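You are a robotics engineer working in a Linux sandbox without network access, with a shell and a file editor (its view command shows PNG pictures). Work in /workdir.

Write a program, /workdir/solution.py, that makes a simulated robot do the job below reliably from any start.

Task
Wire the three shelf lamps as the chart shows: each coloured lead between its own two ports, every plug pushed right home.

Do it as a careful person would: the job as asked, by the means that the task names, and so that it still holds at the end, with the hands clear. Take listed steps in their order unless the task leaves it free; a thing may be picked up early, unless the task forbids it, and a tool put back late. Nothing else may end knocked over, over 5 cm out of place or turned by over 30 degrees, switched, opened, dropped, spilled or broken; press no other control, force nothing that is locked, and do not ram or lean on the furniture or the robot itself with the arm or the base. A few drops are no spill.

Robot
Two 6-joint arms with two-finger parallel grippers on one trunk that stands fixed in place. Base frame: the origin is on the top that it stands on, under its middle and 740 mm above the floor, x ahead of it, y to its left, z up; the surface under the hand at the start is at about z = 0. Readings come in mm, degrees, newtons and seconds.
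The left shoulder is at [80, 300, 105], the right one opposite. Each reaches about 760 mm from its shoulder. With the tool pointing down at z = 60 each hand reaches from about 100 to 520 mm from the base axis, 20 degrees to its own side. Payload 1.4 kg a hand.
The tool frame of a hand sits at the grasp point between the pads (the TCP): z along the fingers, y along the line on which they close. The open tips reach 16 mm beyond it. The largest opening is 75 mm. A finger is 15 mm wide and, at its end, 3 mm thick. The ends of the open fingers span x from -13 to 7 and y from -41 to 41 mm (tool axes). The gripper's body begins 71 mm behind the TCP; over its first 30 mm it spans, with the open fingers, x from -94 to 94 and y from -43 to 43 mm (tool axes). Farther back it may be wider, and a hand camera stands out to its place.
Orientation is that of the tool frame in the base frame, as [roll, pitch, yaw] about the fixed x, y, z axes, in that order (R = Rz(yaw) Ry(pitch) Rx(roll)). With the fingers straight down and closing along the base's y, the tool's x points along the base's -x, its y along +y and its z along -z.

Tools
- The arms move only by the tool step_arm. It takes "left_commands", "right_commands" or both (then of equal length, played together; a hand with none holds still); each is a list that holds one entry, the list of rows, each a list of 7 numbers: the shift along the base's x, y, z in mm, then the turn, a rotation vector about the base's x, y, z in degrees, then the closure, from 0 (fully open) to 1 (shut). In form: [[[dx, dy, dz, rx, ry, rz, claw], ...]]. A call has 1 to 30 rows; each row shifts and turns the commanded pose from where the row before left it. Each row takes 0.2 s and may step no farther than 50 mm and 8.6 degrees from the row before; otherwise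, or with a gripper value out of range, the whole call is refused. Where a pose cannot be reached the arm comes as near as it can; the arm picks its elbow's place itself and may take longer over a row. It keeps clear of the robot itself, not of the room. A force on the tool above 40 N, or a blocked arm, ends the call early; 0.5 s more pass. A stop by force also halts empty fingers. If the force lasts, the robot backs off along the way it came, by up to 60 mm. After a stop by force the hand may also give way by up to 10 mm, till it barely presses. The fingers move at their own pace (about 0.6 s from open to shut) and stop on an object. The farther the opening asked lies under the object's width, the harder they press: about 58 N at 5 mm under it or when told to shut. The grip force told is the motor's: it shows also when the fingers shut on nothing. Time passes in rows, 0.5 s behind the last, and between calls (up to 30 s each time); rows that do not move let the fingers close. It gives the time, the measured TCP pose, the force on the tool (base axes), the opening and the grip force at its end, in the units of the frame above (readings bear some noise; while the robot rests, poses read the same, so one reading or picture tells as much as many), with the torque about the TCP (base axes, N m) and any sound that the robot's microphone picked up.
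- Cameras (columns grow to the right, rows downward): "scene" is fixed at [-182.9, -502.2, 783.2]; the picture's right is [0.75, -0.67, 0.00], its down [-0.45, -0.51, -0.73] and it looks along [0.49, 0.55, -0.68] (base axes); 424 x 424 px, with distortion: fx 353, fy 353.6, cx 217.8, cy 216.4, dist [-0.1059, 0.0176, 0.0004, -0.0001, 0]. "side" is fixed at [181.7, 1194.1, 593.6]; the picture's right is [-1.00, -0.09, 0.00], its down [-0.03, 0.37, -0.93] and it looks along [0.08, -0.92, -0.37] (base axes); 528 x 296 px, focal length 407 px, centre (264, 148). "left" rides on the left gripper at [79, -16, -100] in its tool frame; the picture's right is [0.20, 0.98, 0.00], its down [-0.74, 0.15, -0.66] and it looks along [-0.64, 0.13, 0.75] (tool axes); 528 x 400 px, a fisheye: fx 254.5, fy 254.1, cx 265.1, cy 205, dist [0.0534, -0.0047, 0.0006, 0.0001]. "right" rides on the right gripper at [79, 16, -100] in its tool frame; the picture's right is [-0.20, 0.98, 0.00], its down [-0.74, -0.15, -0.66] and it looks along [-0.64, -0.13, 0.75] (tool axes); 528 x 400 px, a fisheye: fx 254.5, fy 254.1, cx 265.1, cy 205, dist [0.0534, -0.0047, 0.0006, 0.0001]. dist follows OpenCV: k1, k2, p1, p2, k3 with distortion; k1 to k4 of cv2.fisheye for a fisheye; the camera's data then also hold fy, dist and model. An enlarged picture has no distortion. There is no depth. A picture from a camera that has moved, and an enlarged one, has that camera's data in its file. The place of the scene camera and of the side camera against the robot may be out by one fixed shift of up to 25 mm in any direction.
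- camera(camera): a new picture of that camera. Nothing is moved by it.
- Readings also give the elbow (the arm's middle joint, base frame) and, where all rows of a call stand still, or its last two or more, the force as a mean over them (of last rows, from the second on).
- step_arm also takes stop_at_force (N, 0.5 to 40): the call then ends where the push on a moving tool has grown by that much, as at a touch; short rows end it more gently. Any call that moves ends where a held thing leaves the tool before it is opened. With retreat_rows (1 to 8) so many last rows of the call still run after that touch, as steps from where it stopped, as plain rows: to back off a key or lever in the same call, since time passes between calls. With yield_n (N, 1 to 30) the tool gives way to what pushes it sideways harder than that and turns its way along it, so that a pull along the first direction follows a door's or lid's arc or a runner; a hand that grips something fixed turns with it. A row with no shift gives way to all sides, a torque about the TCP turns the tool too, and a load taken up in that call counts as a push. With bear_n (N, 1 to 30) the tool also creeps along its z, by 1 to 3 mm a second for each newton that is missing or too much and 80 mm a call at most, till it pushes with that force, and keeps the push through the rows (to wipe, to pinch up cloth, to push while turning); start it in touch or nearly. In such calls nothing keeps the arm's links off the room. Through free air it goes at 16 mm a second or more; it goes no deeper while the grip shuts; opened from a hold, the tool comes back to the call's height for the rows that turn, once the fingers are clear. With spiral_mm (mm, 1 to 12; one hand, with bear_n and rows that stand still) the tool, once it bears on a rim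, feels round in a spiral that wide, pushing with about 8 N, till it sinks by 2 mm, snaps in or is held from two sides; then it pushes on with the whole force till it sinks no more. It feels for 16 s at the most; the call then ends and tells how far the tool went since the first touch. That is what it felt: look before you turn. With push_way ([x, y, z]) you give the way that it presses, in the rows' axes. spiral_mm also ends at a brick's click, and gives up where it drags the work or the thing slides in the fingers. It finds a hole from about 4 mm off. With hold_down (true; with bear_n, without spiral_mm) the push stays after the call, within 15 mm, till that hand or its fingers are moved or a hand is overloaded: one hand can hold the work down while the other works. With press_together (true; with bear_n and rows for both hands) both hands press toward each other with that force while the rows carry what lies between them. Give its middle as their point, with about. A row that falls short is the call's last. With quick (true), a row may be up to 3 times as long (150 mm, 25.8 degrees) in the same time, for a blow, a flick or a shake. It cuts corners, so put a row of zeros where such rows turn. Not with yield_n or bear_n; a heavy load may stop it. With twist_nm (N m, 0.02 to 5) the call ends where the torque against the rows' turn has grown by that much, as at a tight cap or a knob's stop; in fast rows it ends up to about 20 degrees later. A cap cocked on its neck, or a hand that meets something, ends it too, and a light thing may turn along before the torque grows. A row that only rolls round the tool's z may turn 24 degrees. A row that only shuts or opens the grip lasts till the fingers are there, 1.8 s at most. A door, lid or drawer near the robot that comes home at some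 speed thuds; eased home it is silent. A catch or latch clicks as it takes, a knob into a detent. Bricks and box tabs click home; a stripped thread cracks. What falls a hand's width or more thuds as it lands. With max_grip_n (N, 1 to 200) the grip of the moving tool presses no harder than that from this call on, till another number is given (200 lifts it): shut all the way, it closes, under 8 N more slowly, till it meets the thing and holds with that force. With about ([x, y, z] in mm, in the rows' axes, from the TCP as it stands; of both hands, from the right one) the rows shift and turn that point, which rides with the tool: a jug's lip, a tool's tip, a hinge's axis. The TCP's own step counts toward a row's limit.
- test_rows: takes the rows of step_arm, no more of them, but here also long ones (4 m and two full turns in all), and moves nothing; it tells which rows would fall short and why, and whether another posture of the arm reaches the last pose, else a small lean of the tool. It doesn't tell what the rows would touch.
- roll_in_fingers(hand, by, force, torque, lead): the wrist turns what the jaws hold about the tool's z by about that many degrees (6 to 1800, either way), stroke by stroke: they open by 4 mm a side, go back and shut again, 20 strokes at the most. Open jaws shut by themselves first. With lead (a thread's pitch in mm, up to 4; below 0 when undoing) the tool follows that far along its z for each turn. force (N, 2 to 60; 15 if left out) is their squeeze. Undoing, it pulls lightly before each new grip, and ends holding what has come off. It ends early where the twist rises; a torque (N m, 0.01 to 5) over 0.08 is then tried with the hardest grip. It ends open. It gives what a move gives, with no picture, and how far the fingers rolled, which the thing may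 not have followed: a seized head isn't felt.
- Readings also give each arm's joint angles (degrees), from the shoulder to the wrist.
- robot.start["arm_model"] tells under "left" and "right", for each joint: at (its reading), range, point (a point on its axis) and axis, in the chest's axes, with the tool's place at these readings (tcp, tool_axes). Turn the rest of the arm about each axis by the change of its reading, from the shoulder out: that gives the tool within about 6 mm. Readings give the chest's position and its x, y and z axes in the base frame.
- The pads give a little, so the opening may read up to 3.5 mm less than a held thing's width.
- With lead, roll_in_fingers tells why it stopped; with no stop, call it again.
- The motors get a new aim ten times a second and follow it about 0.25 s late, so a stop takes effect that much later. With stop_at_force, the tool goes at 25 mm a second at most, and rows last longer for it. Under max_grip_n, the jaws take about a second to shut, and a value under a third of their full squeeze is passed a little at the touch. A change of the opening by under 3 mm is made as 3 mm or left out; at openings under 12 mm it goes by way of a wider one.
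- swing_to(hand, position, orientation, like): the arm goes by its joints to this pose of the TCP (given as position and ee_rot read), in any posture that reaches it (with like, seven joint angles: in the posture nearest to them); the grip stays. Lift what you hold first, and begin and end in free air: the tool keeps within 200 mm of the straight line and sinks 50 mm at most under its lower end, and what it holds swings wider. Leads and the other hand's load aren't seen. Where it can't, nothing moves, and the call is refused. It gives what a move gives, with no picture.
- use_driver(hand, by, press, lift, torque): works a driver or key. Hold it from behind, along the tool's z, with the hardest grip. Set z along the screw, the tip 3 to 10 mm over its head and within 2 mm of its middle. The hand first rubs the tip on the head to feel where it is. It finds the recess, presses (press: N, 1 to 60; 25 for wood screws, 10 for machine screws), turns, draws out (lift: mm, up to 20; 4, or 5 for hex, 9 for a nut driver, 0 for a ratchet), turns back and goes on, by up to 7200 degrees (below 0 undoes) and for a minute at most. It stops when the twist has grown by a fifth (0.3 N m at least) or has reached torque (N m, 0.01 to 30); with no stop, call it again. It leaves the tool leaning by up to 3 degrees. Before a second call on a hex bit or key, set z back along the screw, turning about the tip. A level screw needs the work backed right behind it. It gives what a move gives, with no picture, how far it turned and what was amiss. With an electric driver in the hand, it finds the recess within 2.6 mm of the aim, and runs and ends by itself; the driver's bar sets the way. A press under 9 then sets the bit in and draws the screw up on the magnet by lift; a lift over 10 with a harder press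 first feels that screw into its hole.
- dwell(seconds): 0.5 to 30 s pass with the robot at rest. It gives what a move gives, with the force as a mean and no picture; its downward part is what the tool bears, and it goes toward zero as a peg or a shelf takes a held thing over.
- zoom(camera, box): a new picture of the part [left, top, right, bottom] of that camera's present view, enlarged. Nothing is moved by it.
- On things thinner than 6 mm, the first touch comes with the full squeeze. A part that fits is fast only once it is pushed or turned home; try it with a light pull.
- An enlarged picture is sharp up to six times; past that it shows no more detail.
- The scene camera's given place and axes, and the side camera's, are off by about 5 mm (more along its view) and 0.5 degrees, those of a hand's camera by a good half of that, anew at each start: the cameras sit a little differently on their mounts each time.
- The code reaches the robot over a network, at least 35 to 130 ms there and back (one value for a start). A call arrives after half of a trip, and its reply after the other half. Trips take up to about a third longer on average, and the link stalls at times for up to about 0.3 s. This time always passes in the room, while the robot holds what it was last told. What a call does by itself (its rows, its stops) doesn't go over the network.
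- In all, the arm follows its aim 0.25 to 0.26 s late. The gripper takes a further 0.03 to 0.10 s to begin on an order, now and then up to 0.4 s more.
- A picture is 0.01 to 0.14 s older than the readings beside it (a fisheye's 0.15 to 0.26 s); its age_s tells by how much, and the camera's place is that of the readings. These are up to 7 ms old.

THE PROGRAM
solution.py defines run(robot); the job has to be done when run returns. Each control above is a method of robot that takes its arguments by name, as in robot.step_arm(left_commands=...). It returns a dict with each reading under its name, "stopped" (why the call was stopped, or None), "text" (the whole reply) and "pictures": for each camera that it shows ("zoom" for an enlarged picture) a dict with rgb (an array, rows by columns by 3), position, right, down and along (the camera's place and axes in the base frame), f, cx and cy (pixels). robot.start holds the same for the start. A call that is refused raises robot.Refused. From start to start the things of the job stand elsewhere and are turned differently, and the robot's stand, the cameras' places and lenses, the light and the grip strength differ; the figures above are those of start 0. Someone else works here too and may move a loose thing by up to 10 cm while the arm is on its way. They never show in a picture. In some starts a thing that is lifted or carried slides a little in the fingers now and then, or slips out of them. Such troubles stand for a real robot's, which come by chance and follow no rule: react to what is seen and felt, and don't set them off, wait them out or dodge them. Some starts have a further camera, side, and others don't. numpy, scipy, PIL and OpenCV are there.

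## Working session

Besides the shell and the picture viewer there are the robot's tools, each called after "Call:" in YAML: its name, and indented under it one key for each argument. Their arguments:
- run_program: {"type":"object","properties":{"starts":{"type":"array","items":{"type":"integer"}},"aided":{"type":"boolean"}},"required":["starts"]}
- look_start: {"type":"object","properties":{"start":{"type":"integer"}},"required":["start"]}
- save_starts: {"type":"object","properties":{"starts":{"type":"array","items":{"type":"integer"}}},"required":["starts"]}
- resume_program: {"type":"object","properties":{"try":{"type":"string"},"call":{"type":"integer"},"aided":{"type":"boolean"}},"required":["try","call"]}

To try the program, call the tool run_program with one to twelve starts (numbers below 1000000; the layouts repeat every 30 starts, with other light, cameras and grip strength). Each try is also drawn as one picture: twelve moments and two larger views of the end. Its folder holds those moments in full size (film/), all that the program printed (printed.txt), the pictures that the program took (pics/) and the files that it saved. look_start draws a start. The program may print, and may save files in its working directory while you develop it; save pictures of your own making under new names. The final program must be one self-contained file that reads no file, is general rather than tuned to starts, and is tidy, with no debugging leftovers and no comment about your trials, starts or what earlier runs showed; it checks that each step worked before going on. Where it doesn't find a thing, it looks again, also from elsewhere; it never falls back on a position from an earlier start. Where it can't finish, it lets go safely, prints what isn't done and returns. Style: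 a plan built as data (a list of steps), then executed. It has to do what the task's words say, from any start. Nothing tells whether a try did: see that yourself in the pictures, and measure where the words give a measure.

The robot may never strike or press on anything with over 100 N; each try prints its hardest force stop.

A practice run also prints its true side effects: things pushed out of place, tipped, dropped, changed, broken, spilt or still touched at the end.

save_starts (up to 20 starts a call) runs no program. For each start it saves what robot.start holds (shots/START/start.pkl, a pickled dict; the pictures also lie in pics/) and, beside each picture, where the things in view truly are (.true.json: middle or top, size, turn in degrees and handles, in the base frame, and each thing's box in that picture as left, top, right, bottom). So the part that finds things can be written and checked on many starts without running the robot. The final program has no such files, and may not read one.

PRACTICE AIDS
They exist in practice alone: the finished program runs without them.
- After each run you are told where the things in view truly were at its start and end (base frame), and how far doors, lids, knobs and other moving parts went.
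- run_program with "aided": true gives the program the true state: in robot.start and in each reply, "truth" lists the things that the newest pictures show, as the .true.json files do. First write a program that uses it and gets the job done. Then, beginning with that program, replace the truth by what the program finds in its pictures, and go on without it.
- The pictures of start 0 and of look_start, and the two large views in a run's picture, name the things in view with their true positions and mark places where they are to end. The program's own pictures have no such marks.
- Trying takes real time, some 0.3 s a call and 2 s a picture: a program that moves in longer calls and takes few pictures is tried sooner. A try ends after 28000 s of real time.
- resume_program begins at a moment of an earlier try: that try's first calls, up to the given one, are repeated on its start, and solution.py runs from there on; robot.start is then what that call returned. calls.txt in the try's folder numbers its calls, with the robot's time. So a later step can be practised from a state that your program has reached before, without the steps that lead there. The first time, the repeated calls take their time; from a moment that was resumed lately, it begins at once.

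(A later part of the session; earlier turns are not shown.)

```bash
        home = arm.joints_for(seated_frame(port, -2) @ pose(offset) @ inverse(arm.held), end)
        if home is None:
            raise Trouble(f"the {arm.side} arm can't reach {port}")
        snapped = "snap" in arm.play(list(np.linspace(end, home, 8)[1:] + lead) + [
            home + lead / 2 + arm.strain(home, X * force) for force in np.linspace(1, 8, 6)])
        note("  touch", (arm.tool() @ arm.held)[:3, 3] - port_place(port))  #dbg
        for forces in ((11, 14, 17, 20, 22, 24), (8, 14, 19, 23, 26, 28)):
            snapped |= self.press(arm, home, lead / 2, forces)
            if snapped or (arm.tool() @ arm.held)[0, 3] < -7:
                break
        return snapped

    def insert(self, arm, port):
        """Carry the held plug to its port, close along the board where the hoops are low, and put it in."""
        taken, tool = arm.held, arm.tool()
        ahead = shifted(tool, [max(0, -80 - tool[0, 3]), 0, 90 - tool[2, 3]])
        if any(hoop_depth(self.ends(other), tool[:3, 3]) > -30 for other in self.tied() - {self.carried}):
            if stance(arm, ahead, OPEN, self.seated, 10) is not None:
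                self.go(arm, ahead, height=90)
        front = seated_frame(port, -BARREL - 14)
        self.go(arm, front @ inverse(arm.held), height=90)
        for offset in np.array(((0, 0, 0), (0, 0, 0), (0, 0, 2), (0, 0, -2), (0, 2, 0), (0, -2, 0)), float):
            arm.move(front @ inverse(arm.held), 6)
            arm.settle(front @ inverse(arm.held), 3, 2)
            self.observe(arm)
            self.measure_hold(arm)
            if not self.fits(arm, arm.held, port):
                tip = pose(carry(arm.held, X * BARREL), taken[:3, :3]) @ pose(-X * BARREL)
                if np.linalg.norm(turn_of((inverse(tip) @ arm.held)[:3, :3])) > 8 or not self.fits(arm, tip, port, 1):
                    raise Trouble(f"the {self.carried} plug has slid too far in the fingers")
                arm.held = tip
            if self.push_in(arm, port, offset):
                self.seated.add(port)
                self.let_go(arm)
                return
        raise Trouble(f"the {self.carried} plug did not go into {port}")

    def connect(self, port):
        """Put a plug of the chart's colour into this port."""
        colour, drag_first = self.wiring[port], self.failures[port] % 2 == 0 and self.failures[port] > 0
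        self.checked.clear()
        for _ in range(5):
            try:
                plug, cables = self.locate(port)
            except Hidden:
                self.drag(colour, self.last_seen.get(colour, port_place(port) - 60 * X))
                continue
            pinch = best_pinch(*cables)
            grasp = pinch and next(self.grasps(plug.frame, pinch, port), None)
            note("  grasp", grasp and (grasp.arm.side, grasp[1:]))  #dbg
            if grasp is None or drag_first:
                drag_first = False
                self.drag(colour, plug.middle)
                continue
            self.take(plug, grasp, pinch)
            self.lift_clear(grasp.arm, cables)
            if grasp.direct:
                return self.insert(grasp.arm, port)
            self.lay_aside(grasp.arm, port)
        raise Trouble(f"the {colour} plug could not be taken")

    # ---- checking

    def overlook(self, port, elsewhere):
        """Bring a camera over a port, in line with the face of its box. Gives the arm."""
        def flaw(choice):
            arm, tool = choice
            camera = tool @ arm.mount
            across, down, along = carry(inverse(camera), port_place(port))
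            ray = port_place(port) - camera[:3, 3]
            unseen = not (-0.7 * along < down < -0.08 * along and abs(across) < 0.5 * along)
            stay = 3 * (arm is self.active) + 5 * (tool is here)
            return 100 * unseen + 60 * abs(unit(ray)[0]) + np.linalg.norm(ray) / 20 - stay

        here = self.active and self.active.tool()
        choices = [(arm, leaning(np.array([x, PORTS[port], z]) + turn(Z * heading) @ X * ahead, heading, lean))
                   for arm, x, z, heading, lean, ahead in product(
                       self.arms, (-40, -25, -10, 15), (105, 130, 160), (90, -90, 60, -60), (0, 15, 30), (25, -25))]
        if elsewhere:
            choices = [(arm, tool) for arm, tool in choices if np.linalg.norm((tool - here)[:3, 3]) > 40]
        elif self.active and flaw((self.active, here)) < 12:
            return self.active
        arm = self.first_in_reach(sorted(choices, key=flaw), 20)
        if arm is None:
            raise Trouble(f"no camera gets over {port}")
        self.observe(arm)
        return arm

    def check(self, port):
        """See that the plug is in this port and right home, and press it again if it stands out."""
        colour = self.wiring[port]
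        for elsewhere in (False, True):
            arm = self.overlook(port, elsewhere)
            view = self.close_up(arm, port_place(port) - 15 * X, 75)
            keep(view, "s", arm, port=port, colour=colour, table=self.table[arm.side])  #dbg
            out = stand_out(view, port, colour)
            note("  check", port, out if out is None else round(out, 2), np.round(view.fit[1:], 2).tolist(), view.frame[:3, 3] - port_place(port), true_depth(port))  #dbg
            if out is not None:
                break
        else:
            self.seated.discard(port)
            self.last_seen[colour] = port_place(port) - 80 * X
            raise Trouble(f"the {colour} plug has come out of {port}")
        if out < (2 * HOME if self.pressed[port] else HOME):
            self.checked.add(port)
        else:
            self.pressed[port] += 1
            self.press_again(port, out)

    def press_again(self, port, out):
        frame, pinch = seated_frame(port, -out), Pinch(17, 24, 2.5)
        for arm, lean in product(self.nearest_arms(frame[:3, 3]), LEANS):
            tool = grasp_pose(frame, Grasp(arm, lean, False, True), pinch)
            if all(stance(arm, shifted(tool, by), pinch.gap, self.seated - {port}) is not None for by in (X * out, Z * 45)):
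                self.checked.clear()
                self.hover(arm, tool, pinch.gap)
                self.descend(arm, tool)
                self.pinch_plug(arm, frame, self.wiring[port])
                home = arm.joints_for(shifted(arm.tool(), X * max(0, out - 2)), arm.joints)
                self.press(arm, arm.joints if home is None else home, 0, (2, 5, 8, 11, 14, 17, 20, 22, 24, 24))
                return self.let_go(arm)
        raise Trouble(f"no hand gets to the plug in {port}")

    # ---- after trouble

    def recover(self):
        """Lay down what is carried, and lift the hand clear."""
        arm = self.active
        if arm is None:
            return
        try:
            if self.carried is not None:
                plug = arm.tool() @ arm.held
                self.last_seen[self.carried] = middle_of(plug)
                if arm.opening > 3 and plug[2, 3] > AXIS_Z + 8:
                    back = X * min(0, -90 - plug[0, 3])
                    arm.move(shifted(arm.tool(), back), 10)
                    self.last_seen[self.carried] += back
                    arm.move(shifted(arm.tool(), Z * max(AXIS_Z + 5 - plug[2, 3], 22 - arm.tool()[2, 3])), 8)
        except Trouble as trouble:
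            print(trouble)
        try:
            if arm.tool()[2, 3] < 70 or arm.gap < 10:
                self.let_go(arm)
        except Trouble as trouble:
            print(trouble)
E
cat > src/i_plan.py <<'E'


# ---------------------------------------------------------------- the plan

TRIES = 8
Step = namedtuple("Step", "name subject action arguments")


def preparation(job):
    steps = []
    for arm in job.arms:
        steps += [Step(f"find the board with the {arm.side} hand", arm.side, job.find_board, [arm]),
                  Step(f"look over the {arm.side} side", arm.side, job.survey, [arm])]
    return steps + [Step("read the chart", "chart", job.read_chart, [])]


def wiring_plan(job):
    """The steps that are left: plugs to put in, then a look at every plug that has not had one since."""
    ports = [port for port in job.open_ports() if job.failures[port] < TRIES]
    steps = [Step(f"put a {job.wiring[port]} plug into {port}", port, job.connect, [port]) for port in ports]
    order = list(PORTS)[::1 if job.active is job.arms[0] else -1]
    return steps or [Step(f"check {port}", port, job.check, [port]) for port in order
                     if port in job.seated - job.checked and job.failures[port] < TRIES and job.pressed[port] < 4]


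def execute(job, steps):
    """Carry out steps until one fails. Gives whether all of them worked."""
    for step in steps:
        note("==", step.name)  #dbg
        try:
            step.action(*step.arguments)
        except (Trouble, job.robot.Refused) as trouble:
            note("!!", trouble)  #dbg
            print(f"Could not {step.name}: {trouble}.")
            job.failures[step.subject] += 1
            job.recover()
            return False
    return True


def run(robot):
    job = Job(robot)
    if all(any(execute(job, [step]) for _ in range(3)) for step in preparation(job)):
        while steps := wiring_plan(job):
            note("plan", *[step.subject for step in steps])  #dbg
            execute(job, steps)
    any(execute(job, [Step("take the hands away", "hands", job.park, [])]) for _ in range(3))
    left = [port for port in PORTS if port not in job.checked]
    print("Not done: " + ", ".join(left) + "." if left else "All ten plugs are in their ports and right home.")
E
python3 - <<'E'
s=open('/workdir/dev/dbg.py').read()
s=s.replace("    if str(a[0]).startswith('!!'): print(f\"{_S['t']:.0f}\", *a)\n","")
s=s.replace("class _Spy:","""def true_depth(port):
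    t = _S['truth']
    if not t: return ''
    t = t['things'] if isinstance(t, dict) else t
    by = -_S['job'].arms[0].base()[1, 3]
    return [o['centre'][0] for o in t if 'plug' in o['name'] and o['centre'][2] > 25 and abs(o['centre'][1] - by - PORTS[port]) < 18]
_init = Job.__init__
def _job_init(self, robot): _init(self, robot); _S['job'] = self
Job.__init__ = _job_init
class _Spy:""")
open('/workdir/dev/dbg.py','w').write(s)
E
sh dev/mk.sh dbg; python3 -m pyflakes solution.py 2>&1 | head; cd dev; python3 t14.py | grep -v "rgb\|tint"
```

```text
python3.13: No module named pyflakes
104w [ 0.38 -0.38  4.91] [([340.0, 103.0, 7.0], -52.0), ([427.0, -55.0, 34.0], -90.0)] [('black', array([-100.3 ,   77.76,    6.5 ]), np.float64(0.85))]
115w [ 0.38 -0.38  4.94] [([340.0, 103.0, 7.0], -52.0), ([427.0, -55.0, 34.0], -90.0)] [('black', array([-99.58,  77.99,   6.5 ]), np.float64(0.86))]
096w [ 0.35 -0.37  4.75] [([283.0, 35.0, 7.0], -50.0), ([427.0, -55.0, 34.0], -90.0)] [('black', array([-156.06,    9.65,    6.5 ]), np.float64(0.93))]
```

```bash
cd /workdir; ls; ls src dev; wc -l src/*; ls runs | tail -20
```

```text
dev
pics
runs
shots
solution.py
src
src_v1
src_v2
start0
dev:
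S.py
all.py
an1.py
an2.py
base.py
bm.py
dbg.py
f1.py
f2.py
f3.py
f4.py
f5.py
f6.py
f7.py
f8.py
fing.pkl
frames.pkl
lay.py
lg.sh
mk.sh
mock.py
montage.py
ms.py
po.pkl
po2.pkl
r1.py
rect.py
s0.png
scenes0.png
scenes12.png
scenes24.png
sh.py
show.py
t1.py
t10.py
t11.py
t12.py
t13.py
t14.py
t2.py
t3.py
t4.py
t5.py
t6.py
t7.py
t8.py
t9.py
tr.py
tri.py
u.py
v.png
vis.py
x1.py
x2.py
x3.py
x4.py

src:
a_base.py
b_board.py
bb_chart.py
c_hand.py
d_plug.py
e_arm.py
f_room.py
h_job.py
i_plan.py
  188 src/a_base.py
  128 src/b_board.py
   32 src/bb_chart.py
   56 src/c_hand.py
  316 src/d_plug.py
  223 src/e_arm.py
   64 src/f_room.py
  618 src/h_job.py
   49 src/i_plan.py
 1674 total
008_start0
009_start0
009_start3
010_start0
011_start0
012_start0
013_start0
014_start0
015_start0
016_start1
016_start11
016_start21
016_start25
016_start6
016_start7
017_start0
017_start7
018_start0
019_start0
020_start0
```

```bash
cd /workdir; cat src/a_base.py src/b_board.py src/bb_chart.py src/c_hand.py
```

```text
"""Wire the three shelf lamps as the chart shows.

Units are mm, degrees and newtons. Poses are 4 x 4 matrices in the board's frame: the origin lies
on the table under the splitter's IN port, x points into the boxes, y to the left and z up.
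"""
from collections import Counter, namedtuple
from itertools import combinations, islice, permutations, product

import cv2
import numpy as np
from scipy.optimize import linear_sum_assignment
from scipy.spatial.transform import Rotation

X, Y, Z = np.eye(3)


class Trouble(Exception):
    """A step did not work out."""


class Hidden(Trouble):
    """A plug is nowhere to be seen."""


class Stopped(Trouble):
    """A move ended before its last row."""

    def __init__(self, why, text):
        super().__init__(why)
        self.text = text


# ---------------------------------------------------------------- geometry

def unit(v):
    return v / (np.linalg.norm(v, axis=-1, keepdims=True) + 1e-12)


def turn(vector):
    return cv2.Rodrigues(np.radians(np.asarray(vector, float)))[0]


def turn_of(matrix):
    return Rotation.from_matrix(matrix).as_rotvec(degrees=True)


def pose(place=(0, 0, 0), axes=np.eye(3)):
    result = np.eye(4)
    result[:3, :3], result[:3, 3] = axes, place
    return result


def inverse(frame):
    return pose(-frame[:3, 3] @ frame[:3, :3], frame[:3, :3].T)


def carry(frame, points):
    return np.asarray(points, float) @ frame[:3, :3].T + frame[:3, 3]


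def twist(step):
    """The pose that a shift and a rotation vector, six numbers in all, stand for."""
    return pose(step[:3], turn(step[3:]))


def twist_of(frame):
    return np.r_[frame[:3, 3], turn_of(frame[:3, :3])]


def shifted(frame, by):
    return pose(frame[:3, 3] + by, frame[:3, :3])


def blend(a, b, share):
    axes = turn(share * turn_of(b[:3, :3] @ a[:3, :3].T)) @ a[:3, :3]
    return pose(a[:3, 3] + share * (b[:3, 3] - a[:3, 3]), axes)


def squared_up(axes):
    u, _, v = np.linalg.svd(axes)
    return u @ v


def heading_of(frame):
    return np.degrees(np.arctan2(frame[1, 0], frame[0, 0]))


def distance(a, b):
    return np.linalg.norm(a[:2] - b[:2])


def bell(value, width):
    return np.exp(-0.5 * (value / width) ** 2)


def wrapped(angle):
    return (angle + 180) % 360 - 180


def solve(errors, x, spread, outlier=None, rounds=4):
    """Least squares with a prior of zero mean on x. Gives x and its information matrix."""
    x, prior = np.array(x, float), np.diag(1 / np.square(spread, dtype=float))
    for _ in range(rounds):
        e = errors(x)
        slope = np.stack([(errors(x + step) - e) / 1e-3 for step in np.eye(len(x)) * 1e-3], 1)
        weight = np.ones(len(e)) if outlier is None else 1 / (1 + (e / outlier) ** 2)
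        information = slope.T @ (slope * weight[:, None]) + prior
        x -= np.linalg.solve(information, slope.T @ (weight * e) + prior @ x)
    return x, information


# ---------------------------------------------------------------- pictures

class View:
    """A picture with its lens. `frame` is the camera's pose: x right, y down, z along the view."""

    def __init__(self, picture, frame=None):
        self.rgb = picture["rgb"].astype(np.float32)
        self.focal = np.array([picture["f"], picture.get("fy", picture["f"])])
        self.centre = np.array([picture["cx"], picture["cy"]]) - 0.5
        self.fisheye = picture["dist"] if picture.get("model") == "fisheye" else None
        self.size = np.array(self.rgb.shape[1::-1])
        self.frame = frame
        self.grey = cv2.GaussianBlur(self.rgb.mean(2), (0, 0), 0.5)
        self.root = cv2.GaussianBlur(np.sqrt(self.rgb + 4), (0, 0), 0.8)
        self.hidden = np.zeros(self.rgb.shape[:2], np.float32)
        if self.fisheye is not None:
            columns, rows = np.meshgrid(*map(np.arange, self.size))
            self.hidden[np.hypot(columns - self.centre[0], rows - self.centre[1]) > 256] = 1

    def project(self, points, frame=None):
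        frame = self.frame if frame is None else frame
        ray = (points - frame[:3, 3]) @ frame[:3, :3]
        if self.fisheye is None:
            flat = ray[..., :2] / np.maximum(ray[..., 2:], 1e-3)
        else:
            out = np.hypot(ray[..., 0], ray[..., 1]) + 1e-9
            angle = np.arctan2(out, ray[..., 2])
            angle = angle * np.polyval([*self.fisheye[::-1], 1], angle ** 2)
            flat = ray[..., :2] * (angle / out)[..., None]
        return flat * self.focal + self.centre

    def sample(self, image, pixels, outside=None):
        grid = np.clip(pixels, -9, 9999).astype(np.float32).reshape(-1, pixels.shape[-2], 2)
        border = cv2.BORDER_REPLICATE if outside is None else cv2.BORDER_CONSTANT
        values = cv2.remap(image, grid, None, cv2.INTER_LINEAR, borderMode=border,
                           borderValue=outside or 0)
        return values.reshape(pixels.shape[:-1] + image.shape[2:])

    def shows(self, pixels):
        return self.sample(self.hidden, pixels, outside=1) < 0.01

    def scale(self, points, frame=None):
        """Pixels to a millimetre at these points."""
        frame = self.frame if frame is None else frame
        ray = points - frame[:3, 3]
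        depth = ray @ frame[:3, 2] if self.fisheye is None else np.linalg.norm(ray, axis=-1)
        return self.focal[0] / np.maximum(depth, 10)

    def normals(self, points, along, outward, frame=None):
        """The pixels of outline points and the outline's outward directions in the picture."""
        pixels = self.project(points, frame)
        across = unit(self.project(points + 0.1 * along, frame) - pixels)[:, ::-1] * [1, -1]
        side = ((self.project(points + 0.1 * outward, frame) - pixels) * across).sum(1)
        return pixels, across * np.sign(side)[:, None]

    def edges(self, image, pixels, across, reach):
        """The nearest strong edges along these directions, and their strengths.

        In a grey image only rises count, in a colour image any change.
        """
        steps = np.arange(-np.ceil(reach) - 1.5, np.ceil(reach) + 1.6, 0.5)
        lines = pixels[:, None] + steps[:, None] * across[:, None]
        along = (across[:, ::-1] * [1, -1])[:, None]
        profile = sum(self.sample(image, lines + k * along) for k in (-1.5, -0.5, 0.5, 1.5)) / 4
        rise, steps = profile[:, 2:] - profile[:, :-2], steps[1:-1]
        rise = np.linalg.norm(rise, axis=2) if rise.ndim == 3 else rise
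        peak = (rise[:, 1:-1] >= rise[:, :-2]) & (rise[:, 1:-1] >= rise[:, 2:])
        best = (peak * rise[:, 1:-1] * np.exp(-0.5 * (steps[1:-1] / reach) ** 2)).argmax(1)
        each = np.arange(len(best))
        before, at, after = (rise[each, best + k] for k in range(3))
        offset = steps[best + 1] + 0.5 * summit(before, at, after)
        return pixels + offset[:, None] * across, at * peak[each, best]


def summit(before, at, after):
    """Where the parabola through three evenly spaced values peaks."""
    return np.clip(0.5 * (before - after) / (before - 2 * at + after - 1e-9), -1, 1)


# ---------------------------------------------------------------- the board

PORT_Z = 34.0
PORTS = {"power out": 335, "dimmer in": 242, "dimmer out": 198, "brass lamp": 100, "splitter in": 0,
         "splitter 1": -40, "splitter 2": -80, "splitter 3": -120, "white lamp": -225,
         "green lamp": -340}
BOXES = [((0, y - half, 11.2), (62, y + half, 62), 4.3) for y, half in
         ((335, 37.2), (220, 47.5), (100, 27.5), (-60, 85), (-225, 27.5), (-340, 27.5))]
PLANK = ((0.4, -400, 0), (70, 390, 11.6), 1.0)
Fix = namedtuple("Fix", "frame information share ports")


def port_place(port):
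    return np.array([0, PORTS[port], PORT_Z])


def board_edges(spacing=4):
    """Points on the rounded edges of the boxes: core point, direction, side, radius, box."""
    rows = []
    for index, (low, high, radius) in enumerate(BOXES + [PLANK]):
        middle, half = np.add(low, high) / 2, np.subtract(high, low) / 2 - radius
        for axis, along in enumerate(np.eye(3)):
            count = max(1, int(2 * half[axis] / spacing))
            for signs in ((1, 1), (1, -1), (-1, 1), (-1, -1)):
                side = np.insert(signs, axis, 0)
                for share in (2 * np.arange(count) + 1) / count - 1:
                    rows.append([*middle + half * (side + 0.94 * share * along), *along, *side, radius, index])
    return np.array(rows)


BOARD_EDGES = board_edges()


def board_outline(eye):
    """The outline of the board from this place: points, their directions, outward directions."""
    core, along, side, radius, owner = np.split(BOARD_EDGES, [3, 6, 9, 10], axis=1)
    outward = unit(np.cross(along, core - eye))
    outward *= np.sign((outward * side).sum(1, keepdims=True))
    points = core + radius * outward
    seen = (outward * side > -1e-9).all(1)
    for index, (low, high, _) in enumerate(BOXES + [PLANK]):
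        a, b = ((np.add(corner, inset) - eye) / (points - eye + 1e-9) for corner, inset in ((low, .8), (high, -.8)))
        enter, leave = np.minimum(a, b).max(1), np.maximum(a, b).min(1)
        seen &= (enter >= leave) | (enter >= 1) | (owner[:, 0] == index)
    return points[seen], along[seen], outward[seen]


def find_hole(view, frame, place, reach):
    """The pixel of the port's hole within this many mm of its expected place, or None."""
    pitch, rim = 0.25, 22
    half = int(reach / pitch) + rim
    y, z = np.meshgrid(*[np.arange(-half, half + 1) * pitch] * 2)
    patch = view.sample(view.grey, view.project(place + np.stack([0 * y, y, z], -1), frame))
    radius = np.hypot(*np.meshgrid(*[np.arange(-rim, rim + 1) * pitch] * 2)).astype(np.float32)
    disc = np.clip((radius - 3.0) / 0.8, -0.5, 0.5)
    ring = np.exp(-0.5 * ((radius - 3.3) / 0.45) ** 2) - np.float32(0.3) * (radius < 2.8)
    score = np.maximum(*(cv2.matchTemplate(patch, form, cv2.TM_CCOEFF_NORMED) for form in (disc, ring)))
    _, best, _, (a, b) = cv2.minMaxLoc(score)
    if best < 0.7 or min(a, b) == 0 or max(a, b) == len(score) - 1:
        return None
    offset = np.array([a + summit(*score[b, a - 1:a + 2]), b + summit(*score[b - 1:b + 2, a])])
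    return view.project(place + np.r_[0, (offset + rim - half) * pitch], frame)


def fit_board(view, guess, empty, reaches=(8, 5, 3, 2), spread=(4, 4, 4, 1, 1, 1)):
    """The camera's pose from the board's outline and the holes of the empty ports."""
    x, information, share, holes = np.zeros(6), None, 0, {}
    for reach in reaches:
        frame = guess @ twist(x)
        points, along, outward = board_outline(frame[:3, 3])
        pixels, across = view.normals(points, along, outward, frame)
        keep = view.shows(pixels + 3 * across) & view.shows(pixels - 3 * across)
        keep &= view.scale(points, frame) > 0.6
        if keep.sum() < 30:
            return None
        points, across = points[keep], across[keep]
        found, strength = view.edges(view.root, pixels[keep], across, reach)
        weight = (strength > 0.3) / 1.2
        holes = {}
        for port in empty:
            place = port_place(port)
            scale = view.scale(place, frame)
            if scale > 0.9 and view.shows(view.project(place + 3.5 * np.array([Y, -Y, Z, -Z]), frame)).all():
                hole = find_hole(view, frame, place, max(1.5, reach / scale))
                if hole is not None:
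                    holes[port] = hole
        places = np.reshape([port_place(port) for port in holes], (-1, 3))
        centres = np.reshape(list(holes.values()), (-1, 2))

        def errors(step):
            trial = guess @ twist(step)
            outline = ((view.project(points, trial) - found) * across).sum(1) * weight
            return np.r_[outline, np.tile((view.project(places, trial) - centres).ravel(), 12)]

        x, information = solve(errors, x, spread, outlier=reach / 5)
        share = np.mean((np.abs(errors(x)[:len(points)]) < 0.8) & (weight > 0))
    return Fix(guess @ twist(x), information, share, list(holes))


def search_board(view):
    """The camera's pose when the board may stand anywhere along the table."""
    blurred = cv2.GaussianBlur(view.root, (0, 0), 1.5)
    gx, gy = (cv2.Sobel(blurred, cv2.CV_32F, *order) / 8 for order in ((1, 0), (0, 1)))
    tensor = np.dstack([(gx * gx - gy * gy).sum(2), 2 * (gx * gy).sum(2)])
    tensor /= np.linalg.norm(tensor, axis=2, keepdims=True) + 0.15 ** 2
    tensor[view.hidden > 0] = 0
    guesses = []
    for y in np.arange(-260, 261, 5):
        points, along, outward = board_outline(view.frame[:3, 3] + Y * y)
        near = view.scale(points - Y * y) > 0.6
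        points, along, outward = points[near], along[near], outward[near]
        steps = np.arange(-60, 61, 3)
        for yaw in np.arange(-10, 11, 2) if near.sum() > 30 else ():
            frame = pose(view.frame[:3, 3] + Y * y, turn(Z * yaw) @ view.frame[:3, :3])
            _, across = view.normals(points, along, outward, frame)
            doubled = np.stack([across[:, 0] ** 2 - across[:, 1] ** 2, 2 * across.prod(1)], 1)
            seen = view.sample(tensor, view.project(points - steps[:, None, None] * X, frame), outside=0)
            scores = (seen * doubled).sum((1, 2))
            guesses.append((scores.max(), shifted(frame, X * steps[scores.argmax()])))
    frames = []
    for _, frame in sorted(guesses, key=lambda guess: -guess[0]):
        if len(frames) < 10 and all(np.abs(twist_of(inverse(other) @ frame) / [15, 15, 15, 4, 4, 4]).max() > 1
                                    for other in frames):
            frames.append(frame)
    fixes = [fit_board(view, frame, PORTS, (12, 8, 6, 4, 3, 2), (10, 10, 10, 3, 3, 3)) for frame in frames]
    return max(filter(None, fixes), key=lambda fix: fix.share + 0.1 * len(fix.ports), default=None)


# ---------------------------------------------------------------- the chart

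CHART_FOOT, CHART_UP = np.array([104, 0, 98]), np.array([0.5, 0, 0.866])
INKS = {"red": (0.28, 0.9, 1), "orange": (0.12, 0.58, 1), "yellow": (0.05, 0.25, 1), "blue": (1, 0.8, 0.38),
        "black": (0.9, 0.93, 1)}        # how much red, green and blue light each ink takes away


def chart_readings(view):
    """Count what lines across the chart's wires say: the colours at the ports, from left to right.

    The chart draws the ports in a row, in the order that they have on the board. Just under that
    row a line crosses one wire to a port, and so each colour twice.
    """
    names, readings = list(INKS) * 2, Counter()
    inks = unit(np.array([INKS[name] for name in names]))
    y, up = np.meshgrid(np.arange(360, -360, -1), np.arange(90, 240, 2))
    for slant in np.linspace(-0.09, 0.09, 7):
        pixels = view.project(CHART_FOOT + y[..., None] * Y + (up + slant * y)[..., None] * CHART_UP)
        light = cv2.GaussianBlur(np.log(view.sample(view.rgb, pixels) + 3), (5, 1), 1.0)
        paper = cv2.morphologyEx(light, cv2.MORPH_CLOSE, np.ones((1, 15), np.uint8))
        ink = cv2.blur(paper - light, (3, 1))
        strength, white = ink.max(2), paper.min(2)
        wires = (strength > 0.18) & (strength == cv2.dilate(strength, np.ones((1, 11), np.uint8)))
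        wires &= (white > np.percentile(white, 90) - 0.45) & view.shows(pixels)
        for row in np.flatnonzero(wires.sum(1) == len(PORTS)):
            match = unit(ink[row, wires[row]]) @ inks.T
            wire, chosen = linear_sum_assignment(-match)
            if (match[wire, chosen] > np.maximum(0.96, match.max(1) - 0.02)).all():
                readings[tuple(names[k] for k in chosen)] += 1
    return readings


# ---------------------------------------------------------------- the hand

FINGER_OUTLINE = np.array([(-52.4, 0, -47.3), (-6.3, 0, 15.9), (5.9, 0, 15.7), (6.1, 2.7, 15.8),
                           (6.2, 7.6, -11.7), (6.4, 20.4, -42.5)])
FINGER_PARTS = [[(6, 0, 16), (6, 2.7, 16), (-6.3, 0, 16), (-6.3, 2.7, 16), (6, 0, -12), (6, 7.6, -12), (-27, 0, -12)],
                [(6, 0, -12), (6, 7.6, -12), (-27, 0, -12), (6.5, 22, -43), (7, 23, -62), (7, 0, -62),
                 (-60, 0, -56), (-30, 19, -50)]]
PALM = [(8, -44, -56), (8, 44, -56), (-20, -44, -64), (-20, 44, -64), (14, -44, -84), (14, 44, -84)]


def camera_mount(side):
    sign = 1 if side == "left" else -1
    right, along = np.array([0.2032 * sign, 0.979, 0]), np.array([-0.643, 0.1335 * sign, 0.754])
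    return pose((78.8, -16.4 * sign, -100.2), squared_up(np.column_stack([right, np.cross(along, right), along])))


def on_finger(points, gap, sign):
    return (np.array(points, float) + Y * gap / 2) * [1, sign, 1]


def hand_cover(view, mount, gap, margin):
    """The mask of the pixels that the hand itself takes up, widened by a margin in mm."""
    mask = np.zeros(view.hidden.shape, np.uint8)
    for corners in [on_finger(part, gap, sign) for part in FINGER_PARTS for sign in (1, -1)] + [np.array(PALM, float)]:
        shares = np.linspace(0, 1, 5)[:, None, None, None]
        points = (shares * corners[:, None] + (1 - shares) * corners).reshape(-1, 3)
        pixels = np.clip(view.project(points, mount), -5000, 5000).round().astype(np.int32)
        cv2.fillConvexPoly(mask, cv2.convexHull(pixels), 1)
    size = 2 * round(margin * view.focal[0] / 130) + 1
    return cv2.dilate(mask, cv2.getStructuringElement(cv2.MORPH_ELLIPSE, (size, size))).astype(np.float32)


def fit_mount(view, mount):
    """The camera's pose on the hand from the outline of the open fingers, and the share that fits."""
    points, along, outward = [], [], []
    for sign in (1, -1):
        corners = on_finger(FINGER_OUTLINE, 75, sign)
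        for k, (first, last, count) in enumerate(((.3, .95, 12), (.2, .8, 4), (.3, .7, 6), (.1, .85, 10), (.1, .7, 8))):
            for share in np.linspace(first, last, count):
                points.append(corners[k] + share * (corners[k + 1] - corners[k]))
                along.append(unit(corners[k + 1] - corners[k]))
                outward.append(Z if k == 2 else Y * sign * (1 if k > 2 else -1))
    points, along, outward = map(np.array, (points, along, outward))
    x, zoom = np.zeros(6), view.focal[0] / 254
    for reach in (14, 10, 6, 4, 2):
        pixels, across = view.normals(points, along, outward, mount @ twist(x))
        found, strength = view.edges(view.grey, pixels, across, reach * zoom)
        weight = ((strength > 2) & view.shows(pixels)) / (0.4 * zoom)

        def errors(step):
            return ((view.project(points, mount @ twist(step)) - found) * across).sum(1) * weight

        x, _ = solve(errors, x, (3, 3, 4, 0.25, 0.25, 0.25), outlier=reach / 2)
    return mount @ twist(x), np.mean((np.abs(errors(x)) < 2) & (weight > 0))
```

```bash
cd /workdir; cat src/d_plug.py
```

```text
# ---------------------------------------------------------------- the plugs
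# A plug's frame lies in the middle of its body's front face, with x toward the tip.

BODY, RADIUS, BARREL, SLEEVE = 26.0, 6.4, 10.0, 10.0
AXIS_Z = 6.5
HUES = {"red": (8, 22), "orange": (-49, 17), "yellow": (-88, 19), "blue": (135, 30)}     # against the table
COLOURS = [*HUES, "black"]


class Plug:
    def __init__(self, colour, frame, score):
        self.colour, self.frame, self.score = colour, frame, score

    @property
    def middle(self):
        return middle_of(self.frame)


def lying(place, heading):
    return pose((place[0], place[1], AXIS_Z), turn(Z * heading))


def middle_of(frame):
    return carry(frame, -X * BODY / 2)


def crosses(eye, points, back, front, radius):
    """Whether the rays from the eye through these points meet a cylinder on the plug's axis."""
    rays = points - eye
    slope = rays[:, 1:] / np.where(np.abs(rays[:, :1]) < 1e-6, 1e-6, rays[:, :1])
    x = np.clip(eye[0] - slope @ eye[1:] / (slope ** 2).sum(1), back, front)
    return np.linalg.norm(eye[1:] + (x - eye[0])[:, None] * slope, axis=1) < radius


def plug_outline(eye):
    """The outline of body and sleeve from this place in the plug's frame, as in board_outline."""
    sideways = unit(np.cross(X, eye))
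    toward = np.cross(sideways, X)
    x = np.r_[np.linspace(-1.5, 2 - BODY, 10), -BODY - np.linspace(2, 9, 5)][:, None]
    radius = np.interp(-x, (BODY - 1, BODY, BODY + SLEEVE), (RADIUS, 4.0, 2.8))
    tilt = np.minimum(radius / (eye @ toward), 0.99)
    angles = np.radians(np.arange(0, 360, 12))[:, None]
    radial = np.cos(angles) * sideways + np.sin(angles) * toward
    parts = []
    for sign, end, rounding in ((1, 0, 0.4), (-1, -BODY, 1.0)):
        outward = sign * sideways * np.sqrt(1 - tilt ** 2) + toward * tilt
        parts.append(np.hstack([X * x + radius * outward, X + 0 * x, outward]))
        core, along = X * (end - sign * rounding) + radial * (RADIUS - rounding), np.cross(X, radial)
        outward = unit(np.cross(along, core - eye))
        outward *= np.sign((outward * (radial + sign * X)).sum(1, keepdims=True))
        on_rim = np.minimum((outward * radial).sum(1), sign * outward[:, 0]) >= 0
        parts.append(np.hstack([core + rounding * outward, along, outward])[on_rim])
    points, along, outward = np.split(np.vstack(parts), 3, axis=1)
    clear = ~np.any([crosses(eye, points + 0.8 * outward, *part) for part in (
        (0.3 - BODY, -0.3, RADIUS), (-BODY - SLEEVE, -BODY, 3.4), (-BODY - 30, -BODY - SLEEVE, 3), (0, BARREL, 3))], 0)
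    return points[clear], along[clear], outward[clear]


def tints(rgb):
    """Redness and blueness against green, and brightness, all as logarithms."""
    red, green, blue = np.moveaxis(np.log(rgb + 3), -1, 0)
    return np.stack([1.5 * (red - green), blue - green, green], -1)


def ramp(values, none, full):
    return np.clip((values - none) / (full - none), 0, 1).astype(np.float32)


def table_grid(view, z, pitch):
    """The places in front of the board that the picture shows well enough, and their pixels."""
    eye = view.frame[:3, 3]
    x, y = np.meshgrid(np.arange(-420, -5, pitch), eye[1] + np.arange(-400, 400, pitch))
    places = np.stack([x, y, 0 * x + z], -1)
    pixels = view.project(places)
    good = view.shows(pixels) & (np.abs(y) < 630) & (view.scale(places) > 0.6) & (unit(eye - places)[..., 2] > 0.2)
    return places[good], pixels[good]


def colour_maps(view, table):
    """For each colour of lead, how far every pixel may be of it, and how far it surely is.

    The two differ for black, which is hard to tell from its shadow.
    """
    tint = tints(cv2.GaussianBlur(view.rgb, (0, 0), 0.8)) - table
    strength, hue = np.hypot(tint[..., 0], tint[..., 1]), np.degrees(np.arctan2(tint[..., 1], tint[..., 0]))
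    maps = {colour: np.dstack([ramp(strength, 0.3, 0.6) * ramp(np.abs(wrapped(hue - middle)), width + 5, width - 5)] * 2)
            for colour, (middle, width) in HUES.items()}
    coolness = cv2.GaussianBlur(tint @ np.array([-0.56, 0.83, 0]), (0, 0), 1.0)
    size = 2 * int(12 * view.focal[0] / max(100, 1.2 * view.frame[2, 3])) + 1
    darkness = cv2.morphologyEx(tint[..., 2], cv2.MORPH_BLACKHAT, np.ones((size, size), np.uint8))
    cool = ramp(coolness, 0, 0.1)
    dark = ramp(strength, 0.75, 0.55) * ramp(darkness + 0.25 * cool * ramp(darkness, 0.2, 0.5), 0.55, 0.9)
    gleam = cv2.morphologyEx(dark, cv2.MORPH_CLOSE, np.ones((size // 8 * 2 + 1,) * 2, np.uint8))
    dark = np.maximum(dark, gleam * cool * ramp(strength, 0.75, 0.55))
    maps["black"] = np.dstack([dark * (0.85 + 0.15 * cool), dark * (0.3 + 0.7 * cool)])
    return maps


def table_tint(view):
    _, pixels = table_grid(view, 0, 6)
    tint = tints(view.rgb[tuple(pixels.round().astype(int).T[::-1])])
    return np.median(tint[tint[:, 2] >= np.median(tint[:, 2])], 0)


def likeness(view, image, frame, shifts):
    """How well a plug in this frame, moved by each of these shifts, fills its outline in a colour map."""
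    eye = carry(inverse(frame), view.frame[:3, 3])
    points, _, outward = plug_outline(eye)
    tail, nose = X * np.linspace(-BODY - 3, -BODY - 16, 8)[:, None], X * np.linspace(3, 16, 8)[:, None]
    tail, nose = (line[~crosses(eye, line, -BODY, 0, RADIUS + 1)] for line in (tail, nose))
    probes = np.vstack([points - 1.8 * outward, tail, points + 2.2 * outward, nose])
    inside = np.arange(len(probes)) < len(points) + len(tail)
    pixels = view.project(carry(frame, probes) + shifts[:, None])
    values, seen = view.sample(image, pixels), view.shows(pixels)
    means = [(values[..., k] * seen)[:, part].sum(1) / np.maximum(seen[:, part].sum(1), 0.8 * part.sum())
             for k, part in enumerate((inside, ~inside))]
    return means[0] - means[1]


def find_plugs(view, maps, colours):
    """The plugs of these colours that lie on the table in this picture."""
    places, pixels = table_grid(view, AXIS_Z, 2)
    rows, columns = pixels.round().astype(int).T[::-1]
    found = []
    for colour in colours:
        mask = (cv2.GaussianBlur(maps[colour][..., 0], (0, 0), 1.0) > 0.4).astype(np.uint8)
        depth = cv2.distanceTransform(mask, cv2.DIST_L2, 5)[rows, columns] / view.scale(places)
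        left = np.flatnonzero((depth > 3.6) & (depth < 12))
        for _ in range(12):
            if not len(left):
                break
            seed = places[left[np.abs(depth[left] - 6.5).argmin()]]
            near = np.linalg.norm(places[left] - seed, axis=1) < 24
            shifts, left = places[left[near]] - seed, left[~near]
            trials = []
            for heading in range(0, 360, 10):
                frame = lying(seed, heading) @ pose(X * BODY / 2)
                scores = likeness(view, maps[colour], frame, shifts)
                trials.append((scores.max(), shifted(frame, shifts[scores.argmax()])))
            score, frame = max(trials, key=lambda trial: trial[0])
            whole = carry(frame, [(BARREL, 0, 0), (-BODY - SLEEVE - 6, 0, 0), (-BODY / 2, 0, 0)])
            if score > 0.55 and view.shows(view.project(whole)).all():
                better, _ = fit_plug(view, frame, colour, (2, 2, 0.01, 0.01, 0.01, 5), (1.5, 1.5, 1))
                refit = likeness(view, maps[colour], better, np.zeros((1, 3)))[0]
                found.append(Plug(colour, better if refit > score - 0.08 else frame, max(score, refit)))
    plugs = []
    for plug in sorted(found, key=lambda plug: -plug.score):
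        if all(np.linalg.norm(middle_of(plug.frame) - middle_of(other.frame)) > (20 if other.colour == plug.colour else 9)
               for other in plugs):
            plugs.append(plug)
    return plugs


def refind_plug(view, guess, colour):
    """The frame of a lying plug that is expected close to this one, and how well it shows there."""
    shifts = np.array([(x, y, 0) for x in np.arange(-6, 6.1, 1.5) for y in np.arange(-6, 6.1, 1.5)])
    trials = []
    for angle in (0, -5, 5, -10, 10):
        frame = guess @ pose(-X * BODY / 2, turn(Z * angle)) @ pose(X * BODY / 2)
        scores = likeness(view, view.maps[colour], frame, shifts) - 0.01 * np.linalg.norm(shifts, axis=1) - 0.003 * abs(angle)
        trials.append((scores.max(), shifted(frame, shifts[scores.argmax()])))
    score, frame = max(trials, key=lambda trial: trial[0])
    better, _ = fit_plug(view, frame, colour, (2, 2, 0.01, 0.01, 0.01, 5), (1.5, 1, 0.6))
    refit = likeness(view, view.maps[colour], better, np.zeros((1, 3)))[0]
    return better if refit > score - 0.08 else frame, max(score, refit)


def fit_plug(view, guess, colour, spread, reaches=(4, 2.5, 1.5, 1, 0.6)):
    """The plug's frame from its outline, and the share of the outline that fits."""
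    x, share = np.zeros(6), 0
    image = tints(cv2.GaussianBlur(view.rgb, (0, 0), 0.5 + view.scale(guess[:3, 3]) / 8))
    for reach in reaches:
        plug = guess @ twist(x)
        camera = inverse(plug) @ view.frame
        scale = view.scale(plug[:3, 3])
        inner = view.project(np.array([(along, side, 0) for along in np.linspace(-5, 5 - BODY, 6)
                                       for side in (-3, 0, 3)]), camera)
        points, along, outward = plug_outline(camera[:3, 3])
        pixels, across = view.normals(points, along, outward, camera)
        keep = view.shows(pixels)
        if keep.sum() < 8 or view.shows(inner).sum() < 3:
            return plug, 0
        own = np.median(view.sample(image, inner)[view.shows(inner)], 0)
        unlike = np.linalg.norm((image - own) * [1, 1, 0.6 if colour == "black" else 0.1], axis=2).astype(np.float32)
        points, across = points[keep], across[keep]
        found, strength = view.edges(unlike, pixels[keep], across, max(1.5, reach * scale))
        weight = (strength > 0.02) / (0.15 * scale + 0.3)

        def errors(step):
            return ((view.project(points, inverse(guess @ twist(step)) @ view.frame) - found) * across).sum(1) * weight

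        x, _ = solve(errors, x, spread, outlier=1 + reach)
        share = np.mean((np.abs(errors(x)) < 2) & (weight > 0))
    return guess @ twist(x), share


def seated_frame(port, depth=0.0):
    return pose(port_place(port) + X * depth)


def stand_out(view, port, colour):
    """How far a plug stands out of its port in a picture from straight above, or None if it isn't there.

    The plug's rear rim is measured against the front edges of the board.
    """
    for reach in (2, 1):
        points, along, outward = board_outline(view.frame[:3, 3])
        near = (np.abs(points - port_place(port))[:, :2] < (5, 35)).all(1) & (along[:, 1] > 0.5) & (outward[:, 0] < -0.5)
        if near.any():
            pixels, across = view.normals(points[near], along[near], outward[near])
            scale = view.scale(points[near])
            found, strength = view.edges(view.root, pixels, across, reach * scale.mean())
            misses = (((found - pixels) * across).sum(1) / scale)[view.shows(pixels) & (strength > 0.1)]
            view.frame = shifted(view.frame, X * (np.median(misses) if len(misses) > 3 else 0))
    cover = port_place(port) + [(x, y, RADIUS) for x in (-5, 40) for y in (-15, 15)]
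    cv2.fillConvexPoly(view.hidden, cv2.convexHull(np.clip(view.project(cover), -3000, 3000).astype(np.int32)), 1)
    shifts = np.array([(x, y, 0) for x in np.arange(-10, 1.1) for y in np.arange(-3, 3.1)])
    scores = likeness(view, view.maps[colour], seated_frame(port), shifts) + 0.002 * shifts[:, 0]
    frame, share = fit_plug(view, shifted(seated_frame(port), shifts[scores.argmax()]), colour,
                            (3, 1, 0.3, 0.01, 0.5, 2), (3, 1.5, 1, 0.6))
    view.fit = frame, scores.max(), share  #dbg
    return -frame[0, 3] if scores.max() > 0.35 else None


# ---------------------------------------------------------------- the cables

AROUND = np.stack(np.meshgrid(np.arange(-45, 21), np.arange(-24, 25), -2), -1)[:, :, 0].astype(float)
HOOP_HEIGHTS = (0, 12, 24, 36, 48, 60)


def cable_mask(view, colour, places, width=3):
    pixels = view.project(places)
    mask = (view.sample(view.maps[colour][..., 1], pixels) > 0.5) & view.shows(pixels)
    return cv2.morphologyEx(mask.astype(np.uint8), cv2.MORPH_OPEN, np.ones((width, width), np.uint8)) > 0


def cables_around(view, frame, colour, tied):
    """Which of the places AROUND a plug have a cable lying on them, and which may have one in the air.

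    The leads that are tied to a port stand off the table, and one picture doesn't tell how far.
    """
    eye = carry(inverse(frame), view.frame[:3, 3])
    low, high = np.zeros((2, *AROUND.shape[:2]), bool)
    for height in HOOP_HEIGHTS if tied else (0,):
        places = AROUND + Z * height
        body, tail, barrel = (crosses(eye, places.reshape(-1, 3), *part).reshape(low.shape) for part in (
            (-BODY - 2, 2, RADIUS + 2), (-BODY - 60, -BODY, 8), (0, BARREL + 3, 4.5)))
        for other in COLOURS:
            mask = cable_mask(view, other, carry(frame, places))
            mask &= ~(body | tail | barrel) if other == colour else ~barrel if other == "black" else True
            mask = cv2.morphologyEx(mask.astype(np.uint8), cv2.MORPH_OPEN, np.ones((3, 3), np.uint8)) > 0
            low |= mask & (height == 0)
            high |= mask & (other in tied)
    return low, high


def cable_on_top(view, frame, colour):
    """Whether the cable of another lead lies over this plug."""
    places = np.stack(np.meshgrid(np.arange(4 - BODY, BARREL, 0.5), np.arange(-4, 4.1, 0.5), RADIUS - 1), -1)[:, :, 0]
    on_body = places[..., 0] < -2
    on_barrel = (np.abs(places[..., 1]) < 2.5) & ~on_body
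    return any((cable_mask(view, other, carry(frame, places - 3 * Z * on_barrel[..., None]), 5)
                & (on_body | on_barrel & (other != "black"))).sum() > 30 for other in COLOURS if other != colour)


def pulls(view, colour, spot, tied):
    """Ways to move the plug at a spot into the open by its cable, the best first.

    Each is a frame on a free stretch of the cable and a shift that keeps clear of the tied leads.
    """
    corner = np.array([spot[0] - 200, spot[1] - 200, 0])
    grid = corner + np.stack(np.meshgrid(np.arange(400), np.arange(400), 2.5, indexing="ij"), -1)[:, :, 0]
    own = cable_mask(view, colour, grid, 2)
    depth = cv2.distanceTransform(np.uint8(own), cv2.DIST_L2, 5)
    barred = np.any([grid[..., 0] > -45] + [cable_mask(view, other, grid + Z * height, 2)
                                            for other in tied - {colour} for height in HOOP_HEIGHTS[:4]], 0)
    taken = np.any([barred] + [cable_mask(view, other, grid, 2) for other in COLOURS if other != colour], 0)
    way, space, room = (cv2.distanceTransform(np.uint8(~mask), cv2.DIST_L2, 5)
                        for mask in (barred, taken, taken | (depth > 4.5) | ~view.shows(view.project(grid))))

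    def at(image, place):
        return image[tuple(np.clip(place - corner, 0, 399).astype(int)[:2])]

    costs = np.linalg.norm((grid - spot)[..., :2], axis=2) + 8 * np.maximum(0, 18 - room)
    costs[(depth < 1.5) | (room < 9)] = np.inf
    found = []
    for _ in range(16):
        cost, best = costs.min(), np.unravel_index(costs.argmin(), costs.shape)
        if np.isinf(cost):
            break
        away = np.linalg.norm(grid - grid[best], axis=2)
        costs[away < 12] = np.inf
        points = grid[(away < 10) & own]
        sizes, axes = np.linalg.eigh(np.cov(points[:, :2].T))
        if sizes[1] < max(18, 5 * sizes[0]):
            continue
        place = points.mean(0)
        for bearing, length in product(range(0, 360, 30), (40, 60, 80)):
            shift = turn(Z * bearing) @ X * length
            trail = (place + shift - spot) * [1, 1, 0]
            gain = np.linalg.norm(trail) - distance(place, spot)
            if gain > 25 and all(at(way, place + share * shift) > 9 for share in np.linspace(0, 1, 12)):
                landing = spot + unit(trail) * gain
                total = 0.3 * cost - 3 * min(at(space, landing), 30) + 25 * unit(trail)[0] + max(0, -220 - landing[0])
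                found.append((total, lying(place, np.degrees(np.arctan2(axes[1, 1], axes[0, 1]))), shift))
    return [pull[1:] for pull in sorted(found, key=lambda pull: pull[0])]


def hoop_depth(ports, place):
    """How far a place lies inside the hoop that a lead is likely to make between two ports."""
    a, b = (port_place(port)[:2] for port in ports)
    t = np.linspace(0, 1, 25)[:, None]
    curve = a + (b - a) * t * t * (3 - 2 * t) - X[:2] * (45 + (720 - 1.1 * distance(a, b)) * t * (1 - t))
    return cv2.pointPolygonTest(np.float32([a, *curve, b]), place[:2].tolist(), True)
```

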